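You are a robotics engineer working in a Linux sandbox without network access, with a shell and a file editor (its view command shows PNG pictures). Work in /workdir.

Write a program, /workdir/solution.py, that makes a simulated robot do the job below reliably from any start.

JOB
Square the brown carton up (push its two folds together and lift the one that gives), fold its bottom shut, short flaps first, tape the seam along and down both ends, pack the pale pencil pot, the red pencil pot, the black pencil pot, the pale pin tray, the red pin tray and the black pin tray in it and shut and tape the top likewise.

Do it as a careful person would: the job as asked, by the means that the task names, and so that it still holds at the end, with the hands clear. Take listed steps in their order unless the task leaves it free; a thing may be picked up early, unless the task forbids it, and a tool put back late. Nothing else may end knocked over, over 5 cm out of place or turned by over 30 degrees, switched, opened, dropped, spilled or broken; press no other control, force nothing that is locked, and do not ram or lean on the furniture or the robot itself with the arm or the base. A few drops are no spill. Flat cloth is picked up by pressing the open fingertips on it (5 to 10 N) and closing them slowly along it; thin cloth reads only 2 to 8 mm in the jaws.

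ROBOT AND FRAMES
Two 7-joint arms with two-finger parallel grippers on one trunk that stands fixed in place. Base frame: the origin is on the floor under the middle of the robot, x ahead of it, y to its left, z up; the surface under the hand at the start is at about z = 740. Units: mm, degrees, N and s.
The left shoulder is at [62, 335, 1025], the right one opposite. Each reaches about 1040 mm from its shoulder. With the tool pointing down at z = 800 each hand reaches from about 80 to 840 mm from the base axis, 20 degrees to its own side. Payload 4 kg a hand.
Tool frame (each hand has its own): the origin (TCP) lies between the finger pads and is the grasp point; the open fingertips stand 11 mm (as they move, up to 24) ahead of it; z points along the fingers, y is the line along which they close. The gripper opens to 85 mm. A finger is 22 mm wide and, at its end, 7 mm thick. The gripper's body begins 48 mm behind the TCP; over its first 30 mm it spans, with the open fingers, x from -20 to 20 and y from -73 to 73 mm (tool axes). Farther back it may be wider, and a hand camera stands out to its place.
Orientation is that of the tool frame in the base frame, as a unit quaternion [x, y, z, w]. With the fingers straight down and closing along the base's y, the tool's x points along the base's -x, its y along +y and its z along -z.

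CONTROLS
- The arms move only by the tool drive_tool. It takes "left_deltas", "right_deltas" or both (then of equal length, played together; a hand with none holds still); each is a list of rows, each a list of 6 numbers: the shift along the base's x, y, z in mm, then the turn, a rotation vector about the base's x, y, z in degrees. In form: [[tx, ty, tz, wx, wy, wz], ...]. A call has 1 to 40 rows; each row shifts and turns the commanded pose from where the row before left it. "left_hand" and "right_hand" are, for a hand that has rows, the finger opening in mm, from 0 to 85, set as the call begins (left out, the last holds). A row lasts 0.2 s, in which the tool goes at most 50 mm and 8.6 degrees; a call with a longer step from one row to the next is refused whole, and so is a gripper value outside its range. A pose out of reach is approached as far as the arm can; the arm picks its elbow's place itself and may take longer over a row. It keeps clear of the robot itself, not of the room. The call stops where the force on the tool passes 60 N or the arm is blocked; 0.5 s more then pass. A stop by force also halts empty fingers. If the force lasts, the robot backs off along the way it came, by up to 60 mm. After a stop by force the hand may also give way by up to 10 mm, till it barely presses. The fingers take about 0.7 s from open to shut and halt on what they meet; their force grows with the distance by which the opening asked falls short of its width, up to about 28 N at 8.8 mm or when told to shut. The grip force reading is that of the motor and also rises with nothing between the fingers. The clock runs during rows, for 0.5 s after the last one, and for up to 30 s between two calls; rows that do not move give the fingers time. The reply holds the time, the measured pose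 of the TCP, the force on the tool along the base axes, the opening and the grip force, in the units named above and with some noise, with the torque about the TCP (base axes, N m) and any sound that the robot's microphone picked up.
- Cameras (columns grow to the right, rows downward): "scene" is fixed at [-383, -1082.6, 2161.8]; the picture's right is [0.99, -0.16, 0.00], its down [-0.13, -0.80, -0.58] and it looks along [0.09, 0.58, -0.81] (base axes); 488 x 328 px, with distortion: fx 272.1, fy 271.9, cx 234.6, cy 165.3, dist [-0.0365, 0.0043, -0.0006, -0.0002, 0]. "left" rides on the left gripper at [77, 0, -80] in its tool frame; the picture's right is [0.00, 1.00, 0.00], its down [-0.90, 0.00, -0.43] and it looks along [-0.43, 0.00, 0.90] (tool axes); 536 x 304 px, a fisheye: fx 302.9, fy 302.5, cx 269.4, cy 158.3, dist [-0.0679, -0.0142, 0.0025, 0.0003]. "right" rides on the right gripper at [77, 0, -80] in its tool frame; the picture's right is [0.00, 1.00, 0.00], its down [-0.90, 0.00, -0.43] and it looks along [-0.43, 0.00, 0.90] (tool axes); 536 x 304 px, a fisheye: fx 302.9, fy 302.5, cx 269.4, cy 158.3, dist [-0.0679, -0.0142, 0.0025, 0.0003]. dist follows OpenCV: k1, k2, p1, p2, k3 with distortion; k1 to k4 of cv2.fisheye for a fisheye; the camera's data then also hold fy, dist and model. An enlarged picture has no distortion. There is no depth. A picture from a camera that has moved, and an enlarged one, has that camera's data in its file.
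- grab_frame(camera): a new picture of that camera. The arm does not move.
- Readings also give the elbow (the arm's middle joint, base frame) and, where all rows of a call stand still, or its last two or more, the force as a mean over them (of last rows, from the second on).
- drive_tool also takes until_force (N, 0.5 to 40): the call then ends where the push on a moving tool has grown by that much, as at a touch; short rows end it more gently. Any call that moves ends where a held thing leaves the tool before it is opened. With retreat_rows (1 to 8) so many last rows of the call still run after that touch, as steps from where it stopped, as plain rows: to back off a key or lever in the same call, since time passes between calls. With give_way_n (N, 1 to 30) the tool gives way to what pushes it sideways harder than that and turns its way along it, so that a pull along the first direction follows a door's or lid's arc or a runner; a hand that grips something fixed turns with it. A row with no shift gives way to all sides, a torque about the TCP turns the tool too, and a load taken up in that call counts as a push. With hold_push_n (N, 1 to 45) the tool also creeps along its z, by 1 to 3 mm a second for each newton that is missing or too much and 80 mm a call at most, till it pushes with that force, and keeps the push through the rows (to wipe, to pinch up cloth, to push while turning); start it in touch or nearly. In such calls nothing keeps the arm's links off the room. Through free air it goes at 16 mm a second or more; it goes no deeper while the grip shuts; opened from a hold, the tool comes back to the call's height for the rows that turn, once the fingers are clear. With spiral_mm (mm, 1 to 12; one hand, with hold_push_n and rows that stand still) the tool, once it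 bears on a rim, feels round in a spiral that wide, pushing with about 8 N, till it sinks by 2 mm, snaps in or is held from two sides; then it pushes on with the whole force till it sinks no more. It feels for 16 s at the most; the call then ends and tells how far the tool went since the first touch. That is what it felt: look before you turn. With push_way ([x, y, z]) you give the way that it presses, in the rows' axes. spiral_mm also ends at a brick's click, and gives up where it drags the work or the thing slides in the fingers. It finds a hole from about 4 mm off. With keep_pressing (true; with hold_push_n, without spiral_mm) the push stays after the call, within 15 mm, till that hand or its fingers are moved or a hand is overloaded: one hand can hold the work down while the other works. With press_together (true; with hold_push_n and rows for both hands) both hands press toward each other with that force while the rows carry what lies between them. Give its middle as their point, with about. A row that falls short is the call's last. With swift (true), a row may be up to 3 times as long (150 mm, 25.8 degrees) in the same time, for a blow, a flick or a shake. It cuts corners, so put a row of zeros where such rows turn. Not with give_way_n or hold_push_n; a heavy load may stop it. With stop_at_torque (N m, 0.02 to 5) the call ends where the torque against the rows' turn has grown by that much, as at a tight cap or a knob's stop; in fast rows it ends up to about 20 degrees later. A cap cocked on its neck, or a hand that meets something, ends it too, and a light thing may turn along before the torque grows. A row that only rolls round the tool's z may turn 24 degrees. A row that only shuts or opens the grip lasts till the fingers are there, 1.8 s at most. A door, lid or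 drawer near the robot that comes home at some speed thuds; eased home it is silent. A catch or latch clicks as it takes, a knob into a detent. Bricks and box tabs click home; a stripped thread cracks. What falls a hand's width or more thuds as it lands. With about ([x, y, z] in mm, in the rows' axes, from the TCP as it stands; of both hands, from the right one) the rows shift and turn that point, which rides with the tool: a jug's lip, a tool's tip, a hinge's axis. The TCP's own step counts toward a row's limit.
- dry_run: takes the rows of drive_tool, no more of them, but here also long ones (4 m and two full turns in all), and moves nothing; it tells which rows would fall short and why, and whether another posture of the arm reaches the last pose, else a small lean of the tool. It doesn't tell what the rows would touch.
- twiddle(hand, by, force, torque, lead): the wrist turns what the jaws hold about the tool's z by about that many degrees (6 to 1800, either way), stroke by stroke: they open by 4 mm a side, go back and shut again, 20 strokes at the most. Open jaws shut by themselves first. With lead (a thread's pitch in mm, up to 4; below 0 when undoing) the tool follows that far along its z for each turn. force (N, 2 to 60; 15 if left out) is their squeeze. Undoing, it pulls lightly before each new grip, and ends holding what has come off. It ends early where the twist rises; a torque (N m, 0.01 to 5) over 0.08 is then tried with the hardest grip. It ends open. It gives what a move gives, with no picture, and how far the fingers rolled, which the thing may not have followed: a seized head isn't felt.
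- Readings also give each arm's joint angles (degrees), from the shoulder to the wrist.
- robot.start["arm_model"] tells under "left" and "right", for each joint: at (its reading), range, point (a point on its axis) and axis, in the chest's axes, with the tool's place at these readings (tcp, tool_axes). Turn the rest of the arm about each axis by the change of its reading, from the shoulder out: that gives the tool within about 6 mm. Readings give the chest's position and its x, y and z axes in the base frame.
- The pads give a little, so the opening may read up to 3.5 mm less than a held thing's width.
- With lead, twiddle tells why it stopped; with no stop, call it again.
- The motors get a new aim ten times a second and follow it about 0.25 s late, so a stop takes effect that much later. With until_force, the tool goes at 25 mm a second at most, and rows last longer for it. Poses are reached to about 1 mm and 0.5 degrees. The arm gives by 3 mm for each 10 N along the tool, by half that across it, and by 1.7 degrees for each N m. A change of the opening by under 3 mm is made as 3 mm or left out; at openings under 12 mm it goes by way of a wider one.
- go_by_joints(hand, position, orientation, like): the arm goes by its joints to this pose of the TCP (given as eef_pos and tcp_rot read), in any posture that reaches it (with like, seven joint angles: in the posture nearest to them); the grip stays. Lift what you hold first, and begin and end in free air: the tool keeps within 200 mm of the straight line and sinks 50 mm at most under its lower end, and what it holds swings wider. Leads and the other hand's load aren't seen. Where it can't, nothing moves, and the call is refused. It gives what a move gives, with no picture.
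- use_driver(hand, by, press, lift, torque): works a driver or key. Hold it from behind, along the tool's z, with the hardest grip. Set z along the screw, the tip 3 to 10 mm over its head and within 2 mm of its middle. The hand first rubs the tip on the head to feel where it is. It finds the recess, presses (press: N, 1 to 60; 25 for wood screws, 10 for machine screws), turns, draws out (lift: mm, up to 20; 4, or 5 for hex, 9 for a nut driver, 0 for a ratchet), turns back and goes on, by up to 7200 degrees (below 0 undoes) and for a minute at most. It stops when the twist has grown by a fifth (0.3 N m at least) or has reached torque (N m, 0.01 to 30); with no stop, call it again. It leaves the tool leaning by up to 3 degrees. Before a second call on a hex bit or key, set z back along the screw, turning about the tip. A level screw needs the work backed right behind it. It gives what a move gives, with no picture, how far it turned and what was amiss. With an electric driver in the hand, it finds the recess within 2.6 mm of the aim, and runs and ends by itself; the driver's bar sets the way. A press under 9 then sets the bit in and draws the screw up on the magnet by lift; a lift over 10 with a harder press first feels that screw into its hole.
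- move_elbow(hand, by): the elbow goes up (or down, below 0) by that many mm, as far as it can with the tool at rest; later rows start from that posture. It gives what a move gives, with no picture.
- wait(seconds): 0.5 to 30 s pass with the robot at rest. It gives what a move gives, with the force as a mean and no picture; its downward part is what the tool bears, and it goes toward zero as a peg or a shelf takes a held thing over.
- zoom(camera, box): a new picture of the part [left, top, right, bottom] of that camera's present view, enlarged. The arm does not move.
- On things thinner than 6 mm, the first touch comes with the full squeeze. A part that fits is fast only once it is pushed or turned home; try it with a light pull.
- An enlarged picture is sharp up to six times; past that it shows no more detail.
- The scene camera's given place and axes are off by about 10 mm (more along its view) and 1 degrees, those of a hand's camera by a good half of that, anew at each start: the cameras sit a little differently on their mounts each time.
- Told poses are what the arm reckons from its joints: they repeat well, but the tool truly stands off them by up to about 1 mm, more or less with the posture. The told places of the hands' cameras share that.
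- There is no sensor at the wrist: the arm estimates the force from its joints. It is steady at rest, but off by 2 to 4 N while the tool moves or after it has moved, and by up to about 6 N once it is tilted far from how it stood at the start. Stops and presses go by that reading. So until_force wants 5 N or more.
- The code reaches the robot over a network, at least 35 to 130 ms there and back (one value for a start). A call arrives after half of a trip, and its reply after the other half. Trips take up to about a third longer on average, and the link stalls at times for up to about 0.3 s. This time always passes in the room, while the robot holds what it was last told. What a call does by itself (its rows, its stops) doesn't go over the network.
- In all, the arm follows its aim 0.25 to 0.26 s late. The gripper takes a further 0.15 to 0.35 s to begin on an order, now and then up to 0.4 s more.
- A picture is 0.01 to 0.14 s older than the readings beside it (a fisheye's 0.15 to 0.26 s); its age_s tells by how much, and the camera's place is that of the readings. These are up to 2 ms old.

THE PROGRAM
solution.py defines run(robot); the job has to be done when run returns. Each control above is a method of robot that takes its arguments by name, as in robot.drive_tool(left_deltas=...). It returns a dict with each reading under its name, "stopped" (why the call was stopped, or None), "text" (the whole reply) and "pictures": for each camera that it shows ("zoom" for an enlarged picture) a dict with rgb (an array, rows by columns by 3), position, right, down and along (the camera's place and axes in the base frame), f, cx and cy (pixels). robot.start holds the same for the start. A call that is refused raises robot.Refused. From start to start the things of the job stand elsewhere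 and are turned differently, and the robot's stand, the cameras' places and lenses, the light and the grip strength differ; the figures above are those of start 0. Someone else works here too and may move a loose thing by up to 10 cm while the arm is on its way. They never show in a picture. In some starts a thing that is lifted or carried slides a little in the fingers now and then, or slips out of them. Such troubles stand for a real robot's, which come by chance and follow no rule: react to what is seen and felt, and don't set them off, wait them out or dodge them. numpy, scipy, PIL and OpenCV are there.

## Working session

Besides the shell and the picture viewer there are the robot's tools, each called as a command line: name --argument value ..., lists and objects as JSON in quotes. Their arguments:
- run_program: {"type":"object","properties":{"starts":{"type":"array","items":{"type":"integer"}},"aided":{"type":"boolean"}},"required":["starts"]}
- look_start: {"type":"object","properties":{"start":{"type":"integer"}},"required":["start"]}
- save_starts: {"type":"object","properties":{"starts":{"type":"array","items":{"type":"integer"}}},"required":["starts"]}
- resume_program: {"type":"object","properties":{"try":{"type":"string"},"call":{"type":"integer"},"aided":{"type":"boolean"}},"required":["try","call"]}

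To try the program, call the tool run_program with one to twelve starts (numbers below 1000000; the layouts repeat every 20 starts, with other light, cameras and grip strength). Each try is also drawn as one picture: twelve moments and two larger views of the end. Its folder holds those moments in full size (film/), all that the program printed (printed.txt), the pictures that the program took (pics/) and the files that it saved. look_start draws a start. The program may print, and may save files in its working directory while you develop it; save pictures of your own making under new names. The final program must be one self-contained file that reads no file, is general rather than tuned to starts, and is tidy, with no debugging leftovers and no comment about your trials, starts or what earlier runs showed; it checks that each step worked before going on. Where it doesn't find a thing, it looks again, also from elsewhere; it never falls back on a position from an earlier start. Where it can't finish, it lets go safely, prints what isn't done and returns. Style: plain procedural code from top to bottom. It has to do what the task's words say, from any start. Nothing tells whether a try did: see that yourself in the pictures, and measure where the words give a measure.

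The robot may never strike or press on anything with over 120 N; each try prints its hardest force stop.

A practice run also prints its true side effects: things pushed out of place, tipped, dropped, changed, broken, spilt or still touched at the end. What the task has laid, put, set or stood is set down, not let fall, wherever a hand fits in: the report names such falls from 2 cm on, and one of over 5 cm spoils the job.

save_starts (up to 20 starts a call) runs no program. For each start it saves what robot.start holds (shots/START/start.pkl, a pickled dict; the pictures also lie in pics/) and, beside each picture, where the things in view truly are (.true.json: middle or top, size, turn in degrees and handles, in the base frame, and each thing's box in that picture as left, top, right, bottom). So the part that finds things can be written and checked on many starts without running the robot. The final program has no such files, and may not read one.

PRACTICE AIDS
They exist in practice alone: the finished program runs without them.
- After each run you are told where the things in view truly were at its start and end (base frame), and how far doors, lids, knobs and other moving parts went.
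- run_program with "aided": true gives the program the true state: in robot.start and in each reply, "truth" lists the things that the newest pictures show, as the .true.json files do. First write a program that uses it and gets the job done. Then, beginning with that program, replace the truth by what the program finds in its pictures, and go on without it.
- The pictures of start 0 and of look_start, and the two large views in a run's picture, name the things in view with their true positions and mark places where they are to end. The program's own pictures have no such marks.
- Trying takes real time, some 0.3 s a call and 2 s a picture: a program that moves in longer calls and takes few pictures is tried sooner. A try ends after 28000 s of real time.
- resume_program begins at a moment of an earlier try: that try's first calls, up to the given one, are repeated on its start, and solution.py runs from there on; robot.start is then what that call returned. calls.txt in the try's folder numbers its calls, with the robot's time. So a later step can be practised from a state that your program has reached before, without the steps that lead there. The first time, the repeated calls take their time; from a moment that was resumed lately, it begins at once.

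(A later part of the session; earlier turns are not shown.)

```bash
cd /workdir; cat s/c_see.py
```

```text
# ---------------------------------------------------------------- shapes of the things
# A shape is a list of convex solids, each given by its corner points. A thing's place is
# x, y and yaw; for the squared carton its skew and the angles of its eight flaps follow.

def carton_frame(name, place):
    """The squared carton's middle and its axes: u, across the seam, and along the tube."""
    u, v = heading(place[2])
    if name == 'lying carton':
        return np.array([*place[:2], TABLE + 3 + 80 * cos(place[3])]), np.column_stack([u, UP, -v])
    height = HALF_HEIGHT + (FLAP - 1 if name == 'inverted carton' else 2)
    return np.array([*place[:2], TABLE + height]), np.column_stack([u, v, UP])


def carton_shape(name, place):
    middle, axes = carton_frame(name, place)
    u, across, tube = axes.T
    across, end = across * cos(place[3]) + u * sin(place[3]), u * cos(place[3]) - across * sin(place[3])
    solids = [middle + block((-HALF_LENGTH, HALF_LENGTH), (-HALF_WIDTH, HALF_WIDTH),
                             (-HALF_HEIGHT, HALF_HEIGHT)) @ np.array([u, across, tube])]
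    walls = [(s * HALF_LENGTH * u, s * end, 77 * across, -4) for s in (-1, 1)]
    walls += [(s * HALF_WIDTH * across, s * axes[:, 1], 108 * u, 0) for s in (-1, 1)]
    for angle, (way, (wall, out, half, drop)) in zip(place[4:], product((tube, -tube), walls)):
        flap = FLAP * (way * cos(angle) - out * sin(angle))
        solids.append(middle + wall + way * (HALF_HEIGHT + drop)
                      + block((-1, 1), (0, 1), (-3, 0)) @ np.array([half, flap, out * cos(angle) + way * sin(angle)]))
    return solids


def shape(name, place):
    if name in ITEMS:
        length, width, height = ITEMS[name]
        solids = [block((-length / 2, length / 2), (-width / 2, width / 2), (0, height))]
    elif name == 'flat carton':
        solids = [block((-190, 190), (-46, 46), (0, 9)), block((-187, 187), (-129, 129), (0, 9))]
    elif name == 'tape gun':
        solids = [drum(*HUB[:2], 54, (5, 53)), block((-153, -23), (-28, -6), (15, 43)),
                  drum(*ROLLER[:2], 12, (4, 54))]
    elif name == 'leaflet':
        solids = [np.vstack([block((-210, 210), (-97, 97), (0,)), block((-210, 210), (0,), (265,))])]
    else:
        return carton_shape(name, place)
    return [solid @ turn(UP, place[2]).T + [*place[:2], TABLE] for solid in solids]


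# ---------------------------------------------------------------- pictures

def ramp(value, low, high):
    return np.clip((value - low) / (high - low), 0, 1)


def read_picture(hand, picture, hands):
    """A picture with its colours taken relative to the table's, and the hands masked out."""
    rgb = picture['rgb'].astype(np.float32) + 2
    red, green, blue = rgb.transpose(2, 0, 1)
    table = (green > 1.2 * red) & (blue > 1.08 * red) & (green > 40)
    if table.mean() > 0.1 or hand not in now.table_colour:
        now.table_colour[hand] = np.median(rgb[table], axis=0)
    rgb /= now.table_colour[hand]
    red, green, blue = cv2.GaussianBlur(rgb, (0, 0), 0.6).transpose(2, 0, 1)
    shot = SimpleNamespace(hand=hand, hands=hands, picture=picture, rgb=rgb, warm=np.log(2 * red / (green + blue)),
                           yellow=np.log(green / blue), light=np.log((red + green + blue) / 3), solids=None)
    hidden = np.zeros(rgb.shape[:2], np.uint8)
    eye, axes = camera(shot)
    for name, ((position, rotation), gap) in hands.items():
        for solid in hand_blocks(gap) + (now.load if now.held and name == now.holder else []):
            corners = solid @ rotation.T + position
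            ahead = (corners - eye) @ axes[:, 2] > 15
            if ahead.sum() >= 4:
                cv2.fillConvexPoly(hidden, cv2.convexHull(project(shot, corners[ahead]).astype(np.int32)), 1)
    shot.clear = 1 - cv2.dilate(hidden, np.ones((15, 15))).astype(np.float32)
    return shot


def camera(shot, mount=None):
    """The camera's place and axes, put right by the error of its mount."""
    mount = now.mount[shot.hand] if mount is None else mount
    axes = np.column_stack([shot.picture[k] for k in ('right', 'down', 'along')])
    return shot.picture['position'] + axes @ mount[:3], axes @ spin(mount[3:])


def project(shot, points, mount=None):
    eye, axes = camera(shot, mount)
    lens, local = shot.picture, (points - eye) @ axes
    radius = np.hypot(local[..., 0], local[..., 1]) + 1e-9
    angle = np.minimum(np.arctan2(radius, local[..., 2]), 1.4)
    bent = angle * np.polyval([*lens['dist'][::-1], 1], angle ** 2)
    return local[..., :2] * (bent / radius)[..., None] * [lens['f'], lens['fy']] + [lens['cx'], lens['cy']]


def sample(image, pixels):
    return cv2.remap(np.asarray(image, np.float32), pixels.astype(np.float32), None, cv2.INTER_LINEAR)


def colour_of(name, shot):
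    """How much each pixel looks like the thing, from 0 to 1."""
    warm, light = shot.warm, shot.light
    if name == 'table':
        return ramp(warm, 0.32, 0.2) * ramp(shot.yellow, -0.2, -0.12)
    if name == 'leaflet':
        return ramp(warm, 0.22, 0.3) * ramp(warm, 0.55, 0.45) * ramp(light, 0.1, 0.35)
    if name == 'tape gun':
        return ramp(warm, 0.85, 1.0)
    if 'carton' in name:
        return ramp(warm, 0.5, 0.62) * ramp(warm, 1.15, 0.95)
    if 'red' in name:
        return ramp(warm, 0.85, 1.1) * ramp(shot.yellow, 0.65, 0.5)
    if 'pale' in name:
        return ramp(warm, 0.35, 0.48) * ramp(warm, 0.8, 0.68) * ramp(light, 0.05, 0.4)
    return ramp(warm, 0.28, 0.42) * ramp(warm, 1.0, 0.8) * ramp(light, -0.1, -0.4)


# ---------------------------------------------------------------- finding things

def level_map(shots, name, height, middle, span, cell):
    """A level cut through the scene: the colour's mean and its greatest value over the shots."""
    steps = np.arange(-span, span + cell / 2, cell)
    grid = np.stack(np.broadcast_arrays(middle[0] + steps[None], middle[1] + steps[:, None], height), -1)
    pixels = [project(shot, grid) for shot in shots]
    seen = np.array([sample(shot.clear, p) for shot, p in zip(shots, pixels)])
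    values = seen * [sample(colour_of(name, shot), p) for shot, p in zip(shots, pixels)]
    return values.sum(0) / np.maximum(seen.sum(0), 1), values.max(0), grid


def search(name, shots, guess, span, swing):
    """Rough places of a thing, best first: its colour along its rim, with the table round it."""
    cell, rim = (2.5, 3) if name in ITEMS else (4, 3)
    solids = shape(name, np.r_[0, 0, 0, guess[3:]])
    solids = solids[:1] if name in SQUARED else solids
    height = TABLE if name == 'leaflet' else np.mean([solid[:, 2].max() for solid in solids])
    radius = int(np.linalg.norm(np.vstack(solids)[:, :2], axis=1).max() / cell) + 7
    colour, _, grid = level_map(shots, name, height, guess, span + radius * cell, cell)
    _, table, _ = level_map(shots, 'table', height, guess, span + radius * cell, cell)
    found = []
    for yaw in guess[2] + np.arange(-swing, swing + 1, 10 if name in ITEMS else 3):
        mask = np.zeros((2 * radius + 1,) * 2, np.uint8)
        for solid in solids:
            corners = (solid @ turn(UP, yaw).T)[:, :2] / cell + radius
            cv2.fillConvexPoly(mask, cv2.convexHull(np.round(corners * 16).astype(np.int32)), 1, shift=4)
        inner = mask - cv2.erode(mask, None, iterations=rim)
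        outer = cv2.dilate(mask, None, iterations=4) - cv2.dilate(mask, None, iterations=1)
        inside, outside = [cv2.matchTemplate(image.astype(np.float32), (band / band.sum()).astype(np.float32),
                                             cv2.TM_CCORR) for image, band in ((colour, inner), (table, outer))]
        score = inside * (0.2 + outside)
        row, column = np.unravel_index(score.argmax(), score.shape)
        found.append((score.max(), np.r_[grid[row + radius, column + radius, :2], yaw, guess[3:]]))
    found.sort(key=lambda entry: -entry[0])
    places = []
    for score, place in found:
        if score >= 0.65 * found[0][0] and all(np.abs(place - other).max() > 20 for other in places):
            places.append(place)
    return places[:3]


def outline(solids, shot):
    """Points on the silhouette, as weights of the solids' corners, and its outward normals."""
    corners = np.vstack(solids)
    eye, axes = camera(shot)
    ahead = unit(corners.mean(0) - eye)
    local = (corners - eye) @ tool_axes(ahead, axes[:, 0])
    flat = local[:, :2] / np.maximum(local[:, 2:], 20) * shot.picture['f']
    starts = np.cumsum([0] + [len(solid) for solid in solids])
    rings = [a + cv2.convexHull(flat[a:b].astype(np.float32), returnPoints=False)[:, 0]
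             for a, b in zip(starts, starts[1:])]
    first, second = np.concatenate(rings), np.concatenate([np.roll(ring, -1) for ring in rings])
    counts = np.maximum(1, np.linalg.norm(flat[second] - flat[first], axis=1) / 5).astype(int)
    share = np.concatenate([(np.arange(n) + 0.5) / n for n in counts])[:, None]
    first, second = np.repeat(first, counts), np.repeat(second, counts)
    weights = np.eye(len(corners))[first] * (1 - share) + np.eye(len(corners))[second] * share
    along = flat[second] - flat[first]
    beyond = weights @ flat + 2 * along[:, ::-1] * [1, -1] / (np.linalg.norm(along, axis=1)[:, None] + 1e-9)
    free = np.ones(len(weights), bool)
    for ring in rings:
        edges, offsets = flat[np.roll(ring, -1)] - flat[ring], beyond[:, None] - flat[ring]
        free &= (edges[:, 0] * offsets[..., 1] - edges[:, 1] * offsets[..., 0] < 0).any(1)
    points = weights[free] @ corners
    along = project(shot, points + 0.01 * (corners[second] - corners[first])[free]) - project(shot, points)
    return weights[free], along[:, ::-1] * [1, -1] / (np.linalg.norm(along, axis=1)[:, None] + 1e-9)


def find_edges(shot, inside, pixels, normals, reach):
    """Where, along each normal, the thing gives way to its background (nan: nowhere near)."""
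    steps = np.arange(-reach - 3, reach + 3.1, 0.5)
    lines = pixels[:, None] + steps[:, None] * normals[:, None]
    thing, clear = sample(inside, lines) > 0, sample(shot.clear, lines) > 0.99
    crossing = thing[:, 2:-7] & thing[:, 4:-5] & ~thing[:, 5:-4] & ~thing[:, 9:] & clear[:, :-9] & clear[:, 9:]
    rough = steps[4:-5][np.where(crossing, np.abs(steps[4:-5]), np.inf).argmin(1)] + 0.25
    rgb = sample(shot.rgb, lines)
    change = np.gradient(rgb.mean(2), axis=1) ** 2 + 4 * np.gradient(rgb[..., 0] - rgb[..., 1:].mean(2), axis=1) ** 2
    weight = change ** 1.5 * (np.abs(steps - rough[:, None]) < 2.6) + 1e-12
    middle = len(steps) // 2
    telling = clear[:, middle] & (crossing.any(1) | ~thing[:, middle - 5])
    return np.where(crossing.any(1), weight @ steps / weight.sum(1), np.nan), telling


def fit(model, guess, spread, shots, reaches=(10, 6, 3), inside=lambda shot: shot.warm - 0.28, mounts=None):
    """Fit a model's silhouette to the shots. Returns its values and how well the shots bear it out."""
    values = np.array(guess, float)
    for reach in reaches:
        matches, near, told, drawn = [], 0, 0, 0
        for shot in shots:
            solids = shot.solids or model(values)
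            weights, normals = outline(solids, shot)
            pixels = project(shot, weights @ np.vstack(solids))
            closeness = max(1, 500 / np.linalg.norm(np.vstack(solids).mean(0) - camera(shot)[0]))
            offsets, telling = find_edges(shot, inside(shot), pixels, normals, round(reach * closeness))
            good = np.isfinite(offsets)
            matches.append((shot, weights[good], normals[good], (pixels + offsets[:, None] * normals)[good]))
            near += (np.abs(offsets[good]) < 1.5 * closeness).sum()
            told += telling.sum()
            drawn += (sample(shot.clear, pixels[None]) > 0.99).sum()

        def misses(trial):
            corners = np.vstack(model(trial))
            errors = np.concatenate([((project(shot, w @ (np.vstack(shot.solids) if shot.solids else corners),
                                               mounts and trial[mounts[shot.hand]]) - edge) * n).sum(1)
                                     for shot, w, n, edge in matches])
            soft = reach / 4
            return np.r_[np.sign(errors) * soft * np.sqrt(np.log1p((errors / soft) ** 2)) / 2, (trial - guess) / spread]

        values = least_squares(misses, values, x_scale=spread, diff_step=None, max_nfev=8).x
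        for hand, columns in (mounts or {}).items():
            now.mount[hand] = values[columns]
    return values, near / max(told, 0.3 * drawn, 40)


def spread_of(name):
    """How far a thing's place may be from where it is expected."""
    return np.array([20.0, 20, 15] + ([8] + [15] * 4 + [3] * 4) * (name in SQUARED))


def locate(name, shots, guess, span=130, swing=45, trusted=True):
    """A thing's place from the shots, and how sure that is: first where it was, then round about."""
    def refine(place):
        return fit(lambda p: shape(name, p), place, spread_of(name), shots, (12, 8, 4, 3))
    results = [refine(guess)] if trusted else []
    if not results or results[0][1] < 0.75:
        results += [refine(place) for place in search(name, shots, np.array(guess, float), span, swing)]
    return max(results, key=lambda result: result[1])


def of_fingertips(shot):
    """The shot as one of the hand's own fingertips, whose place is known."""
    (position, rotation), gap = shot.hands[shot.hand]
    tips = [block((-11, 11), (s * gap / 2, s * (gap / 2 + 7)), tip_reach(gap) - np.array([14, 0])) for s in (-1, 1)]
    return SimpleNamespace(**vars(shot) | {'clear': np.ones_like(shot.clear),
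                                           'solids': [tip @ rotation.T + position for tip in tips]})


def calibrate(shots):
    """Fit the things and both cameras' mounts together, so that all the shots agree."""
    shots = shots + [of_fingertips(shot) for shot in shots]
    names = [name for name in now.places if name != 'leaflet']
    mounts = {hand: 3 * len(names) + 6 * i + np.arange(6) for i, hand in enumerate(HANDS)}

    def scene(values):
        return [solid for i, name in enumerate(names) for solid in shape(name, values[3 * i:3 * i + 3])]
    guess = np.r_[np.concatenate([now.places[name] for name in names]), now.mount['left'], now.mount['right']]
    spread = np.r_[np.tile([20, 20, 15], len(names)), np.tile([6, 6, 12, 1, 1, 1], 2)]
    values, agreement = fit(scene, guess, spread, shots, (12, 8, 5, 3), mounts=mounts)
    now.places.update({name: values[3 * i:3 * i + 3] for i, name in enumerate(names)})
    return agreement


def table_edges(shots):
    """The lines that bound the table's top."""
    _, seen, grid = level_map(shots, 'table', TABLE, (550, -200), 800, 8)
    _, patches, sizes, _ = cv2.connectedComponentsWithStats(
        cv2.morphologyEx((seen > 0.7).astype(np.uint8), cv2.MORPH_OPEN, np.ones((3, 3))))
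    areas = sizes[1:, cv2.CC_STAT_AREA]
    return ConvexHull(grid[np.isin(patches, 1 + np.flatnonzero(areas > 0.15 * areas.max()))][:, :2]).equations
```

```bash
cd /workdir; cat s/d_plan.py; cat s/dev.py; cat w/mk.py
```

```text
# ---------------------------------------------------------------- poses of the hands at their work

def holding_at(point, rotation, offset):
    """The pose that has the tool-frame offset at the point."""
    return point - rotation @ np.array(offset, float), rotation


def touching(point, normal, rotation, gap=0, finger=0):
    """The pose with the fingertips (or finger -1 or 1 alone) against a surface."""
    slope = np.abs(normal @ rotation)
    stand_off = 11 * slope[0] + (3.5 if finger else gap / 2 + 7) * slope[1]
    return holding_at(point + normal * stand_off, rotation, (0, finger * (gap / 2 + 3.5), tip_reach(gap)))


def view_pose(eye, target, picture_down):
    along = unit(np.subtract(target, eye))
    down = unit(picture_down - along * (picture_down @ along))
    return holding_at(np.array(eye, float), np.column_stack([np.cross(down, along), down, along]) @ CAMERA_AXES.T, CAMERA_AT)


def squaring_pose(hand, place, angle, apart=0):
    """Fingertips at a fold of the flat carton, its walls opened by angle; past square, it tips up."""
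    u = heading(place[2])[0]
    foot = np.array([*place[:2], TABLE]) + u * np.interp(angle, [10, 70], [30, 110])
    squeeze, tipped = np.interp(angle, [2, 10, 25, 60], [10, 8, 3, 1]) - apart, max(0, angle - 82) * 47 / 53
    wall = angle - tipped
    if hand == 'left':
        lean, overlap = np.interp(angle, [15, 80, 100], [6, 15, 28]), 0
        point = foot - u * (220 * cos(tipped) - squeeze + 3 * sin(wall)) + UP * (2.5 + 220 * sin(tipped))
    else:
        lean, overlap = np.interp(angle, [30, 80, 135], [10, -15, 0]), np.interp(angle, [25, 60], [0, 3])
        point = foot + u * (160 * cos(wall) - squeeze + 3 * sin(wall)) + UP * (3.1 + 160 * sin(wall))
    out = SIDE[hand] * u
    return holding_at(point, tool_axes(-UP * cos(lean) - out * sin(lean), out), (-11, 0, tip_reach(50) - overlap))


def carrying_path(hand, name, place, goal_name, goal, style):
    """A hand's path as it presses on an end wall and takes the carton to goal: sliding it if it
    is to stand as it does, else lifting it and rolling it a quarter turn away from the robot."""
    lean, roll = style
    start, end = carton_frame(name, place)[0], carton_frame(goal_name, goal)[0]
    u, v = heading(place[2])
    out, back = SIDE[hand] * u, UP * cos(roll) - v * sin(roll)
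    rotation = tool_axes(-out * sin(lean) - back * cos(lean), back)
    spot = 110 * out + (25 * UP if name == 'lying carton' else 8 * UP - 25 * v * (name != goal_name))

    def pose(share, height, stand_off):
        rolled = turn(UP, share * (goal[2] - place[2])) @ turn(u, -90 * share * (name != goal_name))
        middle = np.r_[(start + share * (end - start))[:2], height]
        return holding_at(middle + rolled @ (spot + out * stand_off), rolled @ rotation, (11, 0, tip_reach(85)))
    height, landing = (end[2], end[2]) if name == goal_name else (TABLE + 235, end[2] + 15)
    return ([pose(0, start[2], 28), pose(0, start[2], -4)] + [pose(s, height, -4) for s in np.linspace(0, 1, 7)]
            + [pose(1, landing, -4), pose(1, end[2], -4), pose(1, end[2], 28)])


def top_of(name):
    """The middle of the standing carton's top, at the height of the long flaps' hinges, and u and v."""
    middle, axes = carton_frame(name, now.places[name])
    return middle + HALF_HEIGHT * UP, axes[:, 0], axes[:, 1]


def flap_face(top, out, short, angle, reach):
    """A point of an upper flap, reach from its hinge and folded in by angle, and its outer normal."""
    hinge = top + (112 * out - 4 * UP if short else 82 * out)
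    return hinge + reach * (UP * cos(angle) - out * sin(angle)), out * cos(angle) + UP * sin(angle)


def gun_grip(slant):
    """The hand's pose on the handle in the gun's frame, slanted back from the roll's axle."""
    return np.array([-50.0, -17, 2]), tool_axes([sin(slant), 0, -cos(slant)], np.array([1.0, 0, 0]))


def on_lying_gun(place, grip):
    rotation = turn(UP, place[2])
    return np.array([*place[:2], GUN_HEIGHT]) + rotation @ grip[0], rotation @ grip[1]


def on_taping_gun(roller, u, pitch, grip):
    """The hand's pose with the gun's roller at that point and its handle pitched up from -u."""
    nose, back = u * cos(pitch) - UP * sin(pitch), u * sin(pitch) + UP * cos(pitch)
    rotation = np.column_stack([nose, back, np.cross(nose, back)])
    return roller + rotation @ (grip[0] - ROLLER), rotation @ grip[1]


def rolling_pose(point, normal, u, pitch, grip, force=8):
    """The hand's pose that presses the roller on the point; the longer the lever, the more the grip gives."""
    lever = np.linalg.norm(np.cross(on_taping_gun(0, u, pitch, grip)[0], normal))
    return on_taping_gun(point + normal * (12 - force * (0.35 + (lever / 145) ** 2)), u, pitch, grip)


def item_grip(name):
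    """The hand's pose astride a wall of a pot or tray, in a frame under the thing's middle that is turned
    like the carton it will stand in, and that frame's place in the carton."""
    column = list(ITEMS).index(name) % 3
    row, toward_middle = (44, -6) if ITEMS[name] is POT else (-31, 12)
    position = np.array([(23, 23, -23)[column], toward_middle, ITEMS[name][2] - 20 + tip_reach(0)])
    floor = (8, 4, 8)[column]
    return (position, tool_axes(-UP, np.array([0, toward_middle, 0]))), np.array([(-64, -4, 64)[column], row, floor])


def packing_path(name, place, quarter):
    """From above a pot or tray, gripped by one of its walls, to its place in the carton."""
    grip, slot = item_grip(name)
    carton = now.places['upright carton']
    at_table, in_carton = turn(UP, place[2] + 90 * quarter), turn(UP, carton[2])
    pick = np.array([*place[:2], TABLE]) + at_table @ grip[0], at_table @ grip[1]
    put = np.array([*carton[:2], TABLE]) + in_carton @ (slot + grip[0]), in_carton @ grip[1]
    lift = (2 * HALF_HEIGHT + FLAP + 25) * UP
    clear_of_leaflet = shifted(pick, lift - [max(0, pick[0][0] - put[0][0] - 60), 0, 0])
    return [shifted(pick, 100 * UP), pick, shifted(pick, lift), clear_of_leaflet, shifted(put, lift), put]


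# ---------------------------------------------------------------- choosing places and grips

def skin(solids):
    """Points spread over the solids' surfaces."""
    points = []
    for solid in solids:
        if len(solid) == 8:
            edges = solid[[4, 2, 1]] - solid[0]
            grid = block(*[np.linspace(0, 1, min(9, int(np.linalg.norm(edge) / 22) + 2)) for edge in edges])
            solid = solid[0] + grid[(grid % 1 == 0).any(1)] @ edges
        points.append(solid)
    return np.vstack(points)


def hand_skin(poses, gap):
    points = skin(hand_blocks(gap))
    return np.vstack([points @ rotation.T + position for position, rotation in poses])


def obstacles(places):
    """The bounding planes of each solid of these things."""
    return [np.unique(ConvexHull(solid).equations.round(3), axis=0)
            for name, place in places.items() for solid in shape(name, place)]


def others(*names):
    return {name: place for name, place in now.places.items() if name not in names}


def clearance(points, planes):
    return min((points @ plane[:, :3].T + plane[:, 3]).max(1).min() for plane in planes)


def crowding(points, planes, room):
    """A cost that is 0 with room to spare and 16 at a touch."""
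    return (4 * max(0, 1 - clearance(points, planes) / room)) ** 2


def overhang(points):
    """How far the points reach past the table's edge."""
    return (points[:, :2] @ now.table_edges[:, :2].T + now.table_edges[:, 2]).max()


def cheapest(options, preference, *costs):
    """The option with the least sum of its preference and costs, and that sum. Cheap costs come first."""
    queue = sorted((preference(option), 0, i) for i, option in enumerate(options))
    while queue[0][1] < len(costs):
        total, counted, i = queue.pop(0)
        insort(queue, (total + costs[counted](options[i]), counted + 1, i))
    return options[queue[0][2]], queue[0][0]


def between(first, second, count=5):
    return np.linspace(first, second, count)


def parking_place():
    """Where the gun is easy to take up and out of the carton's way, as near its own place as may be."""
    gun, carton = now.places['tape gun'], now.places['flat carton']
    planes = obstacles(others('tape gun'))
    at_fold = hand_skin([squaring_pose('right', carton, 2, 45)], 50)
    start_room = min(15, clearance(skin(shape('tape gun', gun)), planes))

    def in_the_way(place):
        body = skin(shape('tape gun', place))
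        return ((max(0, body[:, 1].max() + 480) / 25) ** 2 + (max(0, overhang(body) + 15) / 4) ** 2
                + crowding(at_fold, obstacles({'tape gun': place}), 10) + crowding(body, planes, 25))

    def sliding(place):
        room = clearance(skin([s for p in between(gun, place) for s in shape('tape gun', p)]), planes)
        return max(0, start_room - 2 - room) ** 2

    def taking(place):
        pose = on_lying_gun(place, gun_grip(50))
        return best_posture('right', [shifted(pose, 320 * UP), pose])[1] / 2
    options = [gun + shift for shift in product(range(-40, 161, 40), range(0, -201, -40), range(0, 46, 15))]
    return cheapest(options, lambda p: (p != gun).any() * (1.5 + np.linalg.norm((p - gun) / [150, 150, 60])),
                    in_the_way, sliding, taking)[0]


def squaring_place():
    """The nearest place for the flat carton where the fingers get at both folds."""
    carton, planes = now.places['flat carton'], obstacles(others('flat carton'))
    start_room = min(10, clearance(skin(shape('flat carton', carton)), planes))

    def paths(place):
        return {hand: [squaring_pose(hand, place, 2, 16)] + [squaring_pose(hand, place, a) for a in (40, 82, 135)]
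                for hand in HANDS}

    def sliding(place):
        room = clearance(skin([s for p in between(carton, place) for s in shape('flat carton', p)]), planes)
        return max(0, start_room - 2 - room) ** 2 + (max(0, overhang(skin(shape('flat carton', place))) - 25) / 5) ** 2
    options = [carton + shift for shift in product(range(-60, 61, 15), range(-90, 91, 15), (-10, 0, 10))]
    return cheapest(options, lambda p: (p != carton).any() * (2 + np.linalg.norm((p - carton) / [40, 40, 10])),
                    lambda p: crowding(hand_skin(sum(paths(p).values(), []), 50), planes, 6), sliding,
                    lambda p: sum(best_posture(hand, path)[1] for hand, path in paths(p).items()) / 4)[0]


def carrying_style(hand, name, place, goal_name, goal, planes):
    """How the hand best leans and rolls to take the carton to goal, and the cost of that."""
    def path(style):
        return carrying_path(hand, name, place, goal_name, goal, style)
    return cheapest(list(product((58, 48), (25, 40, 55, 70, 85))), lambda style: (58 - style[0]) / 10,
                    lambda style: crowding(hand_skin(path(style)[:2] + path(style)[-2:], 85), planes, 12),
                    lambda style: best_posture(hand, path(style)[1::3] + path(style)[-1:])[1] / 2)


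def carton_at(x, y, yaw, upper=(0, 0, 0, 0), lower=(0, 0, 0, 0)):
    return np.array([x, y, yaw, 0, *upper, *lower], float)


def resting_place(goal):
    """Where the carton lies on its side on its way to standing upright at goal."""
    return carton_at(*goal[:2] + 35 * heading(goal[2])[1][:2], goal[2], lower=goal[8:])


def taping_reach(place):
    """The cost of taping there: at the left end the right wrist lies far across, near the mast and the left arm."""
    u, v = heading(place[2])
    wrist = place[:2] - (460 * u + 190 * v)[:2]
    return ((max(0, 110 - wrist[0]) / 25) ** 2 + (max(0, wrist[1] - 80) / 45) ** 2
            + ((place[0] - 450) / 110) ** 2 + ((place[1] + 300) / 150) ** 2 + ((place[2] + 73) / 20) ** 2)


def packing_reach(place):
    """The cost of packing there: one arm or the other has to reach both a thing and the carton from above."""
    def stretch(hand, point):
        return (max(0, np.linalg.norm(point[:2] - [60, -330 * SIDE[hand]]) - 610) / 15) ** 2
    ends = {hand: place[:2] - SIDE[hand] * 45 * heading(place[2])[0][:2] for hand in HANDS}
    return taping_reach(place) / 10 + max(min(stretch(hand, now.places[name]) + stretch(hand, ends[hand]) for hand in HANDS)
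                                          for name in ITEMS if name in now.places)


def work_place(name, goal_name, reach):
    """Where to stand the carton: free all round, within reach, and where the hands can take it."""
    place, things = now.places[name], others(name)
    planes, leaflet = obstacles(things), obstacles({'leaflet': things['leaflet']})
    gun_home = obstacles({'tape gun': now.gun_home})
    gun_hand = hand_skin([on_lying_gun(now.gun_home, gun_grip(0))], 45)
    by_way_of_side = (name, goal_name) == ('inverted carton', 'upright carton')

    def footing(goal):
        body = skin(shape(goal_name, goal))
        above = skin([block((-190, 190), (-170, 170), (75, 200))]) @ turn(UP, goal[2]).T + carton_frame(goal_name, goal)[0]
        cost = reach(goal) + crowding(body, planes, 50 if by_way_of_side else 25) + crowding(above, leaflet, 15)
        if by_way_of_side:
            cost += crowding(skin(shape('lying carton', resting_place(goal))), planes, 15)
        if name == goal_name:
            cost += crowding(body, gun_home, 10) + crowding(gun_hand, obstacles({goal_name: goal}), 8)
        return cost + max(0, overhang(body) + 20) ** 2

    def carrying(goal):
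        stops = [(name, place)] + [('lying carton', resting_place(goal))] * by_way_of_side + [(goal_name, goal)]
        return sum(carrying_style(hand, *first, *second, planes)[1]
                   for first, second in zip(stops, stops[1:]) for hand in HANDS) / 2
    lower = (90 if goal_name == 'upright carton' else 0,) * 4
    options = [carton_at(*p, lower=lower) for p in product(range(340, 601, 20), range(-420, -59, 20), (-90, -80, -70, -60))]
    options = sorted(sorted(options, key=reach)[:600], key=footing)
    return cheapest([goal for yaw in (-90, -80, -70, -60) for goal in [o for o in options if o[2] == yaw][:3]],
                    footing, carrying)[0]


def packing_choice(name):
    """The hand, and the wall to grip, that do best for a pot or tray."""
    place, planes = now.places[name], obstacles(others(name))
    options = list(product(HANDS, range(4) if ITEMS[name] is POT else (1, 3)))
    return cheapest(options, lambda option: 0,
                    lambda option: crowding(hand_skin(packing_path(name, place, option[1])[:3], 24), planes, 8),
                    lambda option: best_posture(option[0], packing_path(name, place, option[1]))[1])[0]


import pickle, base64, traceback, time as _time, zlib
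np.set_printoptions(precision=1, suppress=True, linewidth=200)
def log(s): open('log.txt', 'a').write(s + '\n')
def truths():
    return {t['name'].replace('brown carton ', '').replace('brown carton', 'carton'): t for t in getattr(now, 'truth', [])}
def report(name, place, sure, shots, solids=None):
    T = truths(); s = ''
    if name in ITEMS or name == 'tape gun':
        t = T.get('red tape gun' if name == 'tape gun' else name)
        if t: per = 90 if 'pot' in name else 360 if 'gun' in name else 180; s = 'err %s' % np.r_[place[:2] - t['centre'][:2], (place[2] - t['yaw'] + per / 2) % per - per / 2]
    elif name in SQUARED:
        ws = [np.array(T[w]['centre']) for w in ('left wall', 'right wall') if w in T]
        if len(ws) == 2: s = 'err %s' % (carton_frame(name, place)[0] - (ws[0] + ws[1]) / 2)
        s += ' ' + ' '.join(f"{n.replace(' flap','').replace('bottom','B').replace('top','T').replace(' wall','W').replace(' ','')[0]}{n.split()[1][0]}={v['now']:.0f}" for n, v in sorted(T.items(), key=lambda e: e[0].split()[1:2]) if 'now' in v and n not in ('back wall', 'right wall'))
    elif name == 'grip' and 'red tape gun' in T:
        t = T['red tape gun']; p, R = pose_of('right'); g = now.grip[0] + place[:3], spin(place[3:]) @ now.grip[1]; Rg = R @ g[1].T; pg = p - Rg @ g[0]
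        s = 'true centre %s handle %s' % (Rg.T @ (t['centre'] - pg), Rg.T @ (t['handles'][0] - pg) - [-93.4, -17, 0])
    elif place is None: s = 'F %s %s' % (force_on('left'), force_on('right'))
    log('  %.0f %s %s %.2f %s' % (now.last['time'], name, '' if place is None else place.round().astype(int) if len(place) > 6 else place, sure, s))
    if shots:
        now.count += 1; ims = []
        for shot in shots:
            im = np.ascontiguousarray(shot.picture['rgb'][:, :, ::-1]); so = solids or shape(name, place)
            w, n = outline(so, shot)
            for q in project(shot, w @ np.vstack(so)): cv2.circle(im, tuple(q.round().astype(int).tolist()), 0, (0, 255, 255), -1)
            ims.append(im)
        cv2.imwrite('v%03d_%s.png' % (now.count, name.replace(' ', '_')), np.hstack(ims))
        pickle.dump((name, place, [(s.hand, s.picture, s.hands) for s in shots], now.mount, now.table_colour, now.truth), open('v%03d.pkl' % now.count, 'wb'))
def shoot(hand):
    r = now.robot.grab_frame(camera=hand)
    if now.truth_time != now.last['time']: now.truth, now.truth_time = [], now.last['time']
    now.truth = now.truth + r.get('truth', [])
    hands = {h: (pose_of(h), gap_of(h)) for h in HANDS}
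    shot = read_picture(hand, r['pictures'][hand], hands)
    return shot
KEEP = ('mount', 'table_colour', 'places', 'table_edges', 'gun_home', 'held', 'holder', 'grip', 'load', 'packing_place', 'lie')
def run(robot):
    begin(robot); now.scene = SNAP and robot.grab_frame(camera="scene")["pictures"]["scene"]; now.count = 0; now.truth = []; now.truth_time = -1
    if STATE: now.__dict__.update(pickle.loads(zlib.decompress(base64.b64decode(STATE))))
    for i, (what, step) in list(enumerate(STEPS))[FIRST:LAST]:
        t0 = _time.process_time(); log('%d %s t %.1f' % (i, what, now.last['time']))
        try:
            if not attempt(step): print('GAVE UP at', i, what); return
        except Exception:
            mishap(_sys.exc_info()[1], True); return
        open('state%02d.txt' % (i + 1), 'w').write('%s\n%s' % (now.last['time'], base64.b64encode(zlib.compress(pickle.dumps({k: getattr(now, k) for k in KEEP if hasattr(now, k)}))).decode()))
import sys as _sys
class Enough(Exception): pass
def mishap(trouble, last=False):
    tb = traceback.extract_tb(_sys.exc_info()[2]); now.mishaps = getattr(now, 'mishaps', 0) + 1
    s = ' '.join(['%.0f' % now.last['time'], '>'.join('%s:%d' % (f.name, f.lineno) for f in tb[1:] if f.name not in ('attempt', '<lambda>')), str(trouble)[:110], *[l[:150] for l in now.last['text'].split('\n') if 'reach' in l or 'heard' in l]])
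    print(s); log('!! ' + s)
    if now.mishaps >= MISHAPS and not last: raise Enough()
JOINTS = True
_command = command
def command(control, **arguments):
    stopped = _command(control, **arguments)
    f = _sys._getframe(1)
    while f.f_code.co_name in ('move', 'set_fingers', 'roll', 'command', 'travel', 'descend'): f = f.f_back
    T = {t['name'].replace('brown carton ', '').replace('brown carton', 'carton'): t for t in now.last.get('truth', [])}
    s = '%.1f %s:%d' % (now.last['time'], f.f_code.co_name, f.f_lineno - f.f_code.co_firstlineno)
    for h in HANDS:
        if h + '_deltas' in arguments or arguments.get('hand') == h: s += ' %s%s F%s g%.0f' % (h[0].upper(), pose_of(h)[0].round().astype(int), force_on(h).round().astype(int), gap_of(h)) + (' J%s E%s' % (np.round(now.last[h + '_joint angles']).astype(int), np.round(now.last[h + '_elbow']).astype(int)) if JOINTS else '')
    s += ' |' + ' '.join(f"{n.split()[0][0]}{n.split()[1][0]}={v['now']:.0f}" for n, v in sorted(T.items(), key=lambda e: e[0].split()[1:2]) if 'now' in v and n not in ('back wall', 'right wall'))
    for n in ('carton', now.held and now.held.replace('tape gun', 'red tape gun')):
        if n in T: s += ' %s y%.0f t%.0f' % (np.round(T[n]['centre']).astype(int), T[n]['yaw'], T[n]['tilt'])
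    s += ''.join(' ' + l for l in now.last['text'].split('\n') if l.startswith('heard')) + (' STOP ' + stopped[:60] if stopped else '')
    open('trace.txt', 'a').write(' '.join(s.split()) + '\n')
    if f.f_code.co_name in SNAP:
        X = next((np.r_[p[:2], 860] for n, p in now.places.items() if 'carton' in n)); p = now.scene
        d = X - p['position']; x, y, z = d @ p['right'], d @ p['down'], d @ p['along']; u, v = p['cx'] + p['f'] * x / z, p['cy'] + p['f'] * y / z; h = 260 * p['f'] / np.linalg.norm(d)
        r = now.robot.zoom(camera='scene', box=[int(u - h), int(v - h), int(u + h), int(v + h)])
        cv2.imwrite('z%06.1f.png' % now.last['time'], r['pictures']['zoom']['rgb'][:, :, ::-1])
    return stopped
import sys,glob,re,os
# [SNAP=fn,fn] mk.py LAST            : from the start up to step LAST
# mk.py LAST RUN FIRST  : resume from the state that RUN saved before step FIRST
src=''.join(open(f'/workdir/s/{f}.py').read() for f in ('a_head','b_move','c_see','d_plan','e_job','dev'))
last=int(sys.argv[1]); state='';first=0
if len(sys.argv)>2:
    d=glob.glob(f'/workdir/runs/{sys.argv[2]}*')[0]; first=int(sys.argv[3]); t,state=open(f'{d}/state{first:02d}.txt').read().split('\n')
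    print(d,'time',t); L=open(d+'/calls.txt').read().splitlines()
    print('\n'.join(l[:110] for l in L if re.search(r'\b%s\b'%re.escape(t),l[:40])))
snap=[s for s in os.environ.get('SNAP','').split(',') if s]
open('/workdir/solution.py','w').write(src+f'\nSTATE={state!r}\nFIRST={first}\nLAST={last}\nSNAP={snap!r}\nMISHAPS={os.environ.get("MISHAPS",4)}\n')
compile(open('/workdir/solution.py').read(),'s','exec')
```

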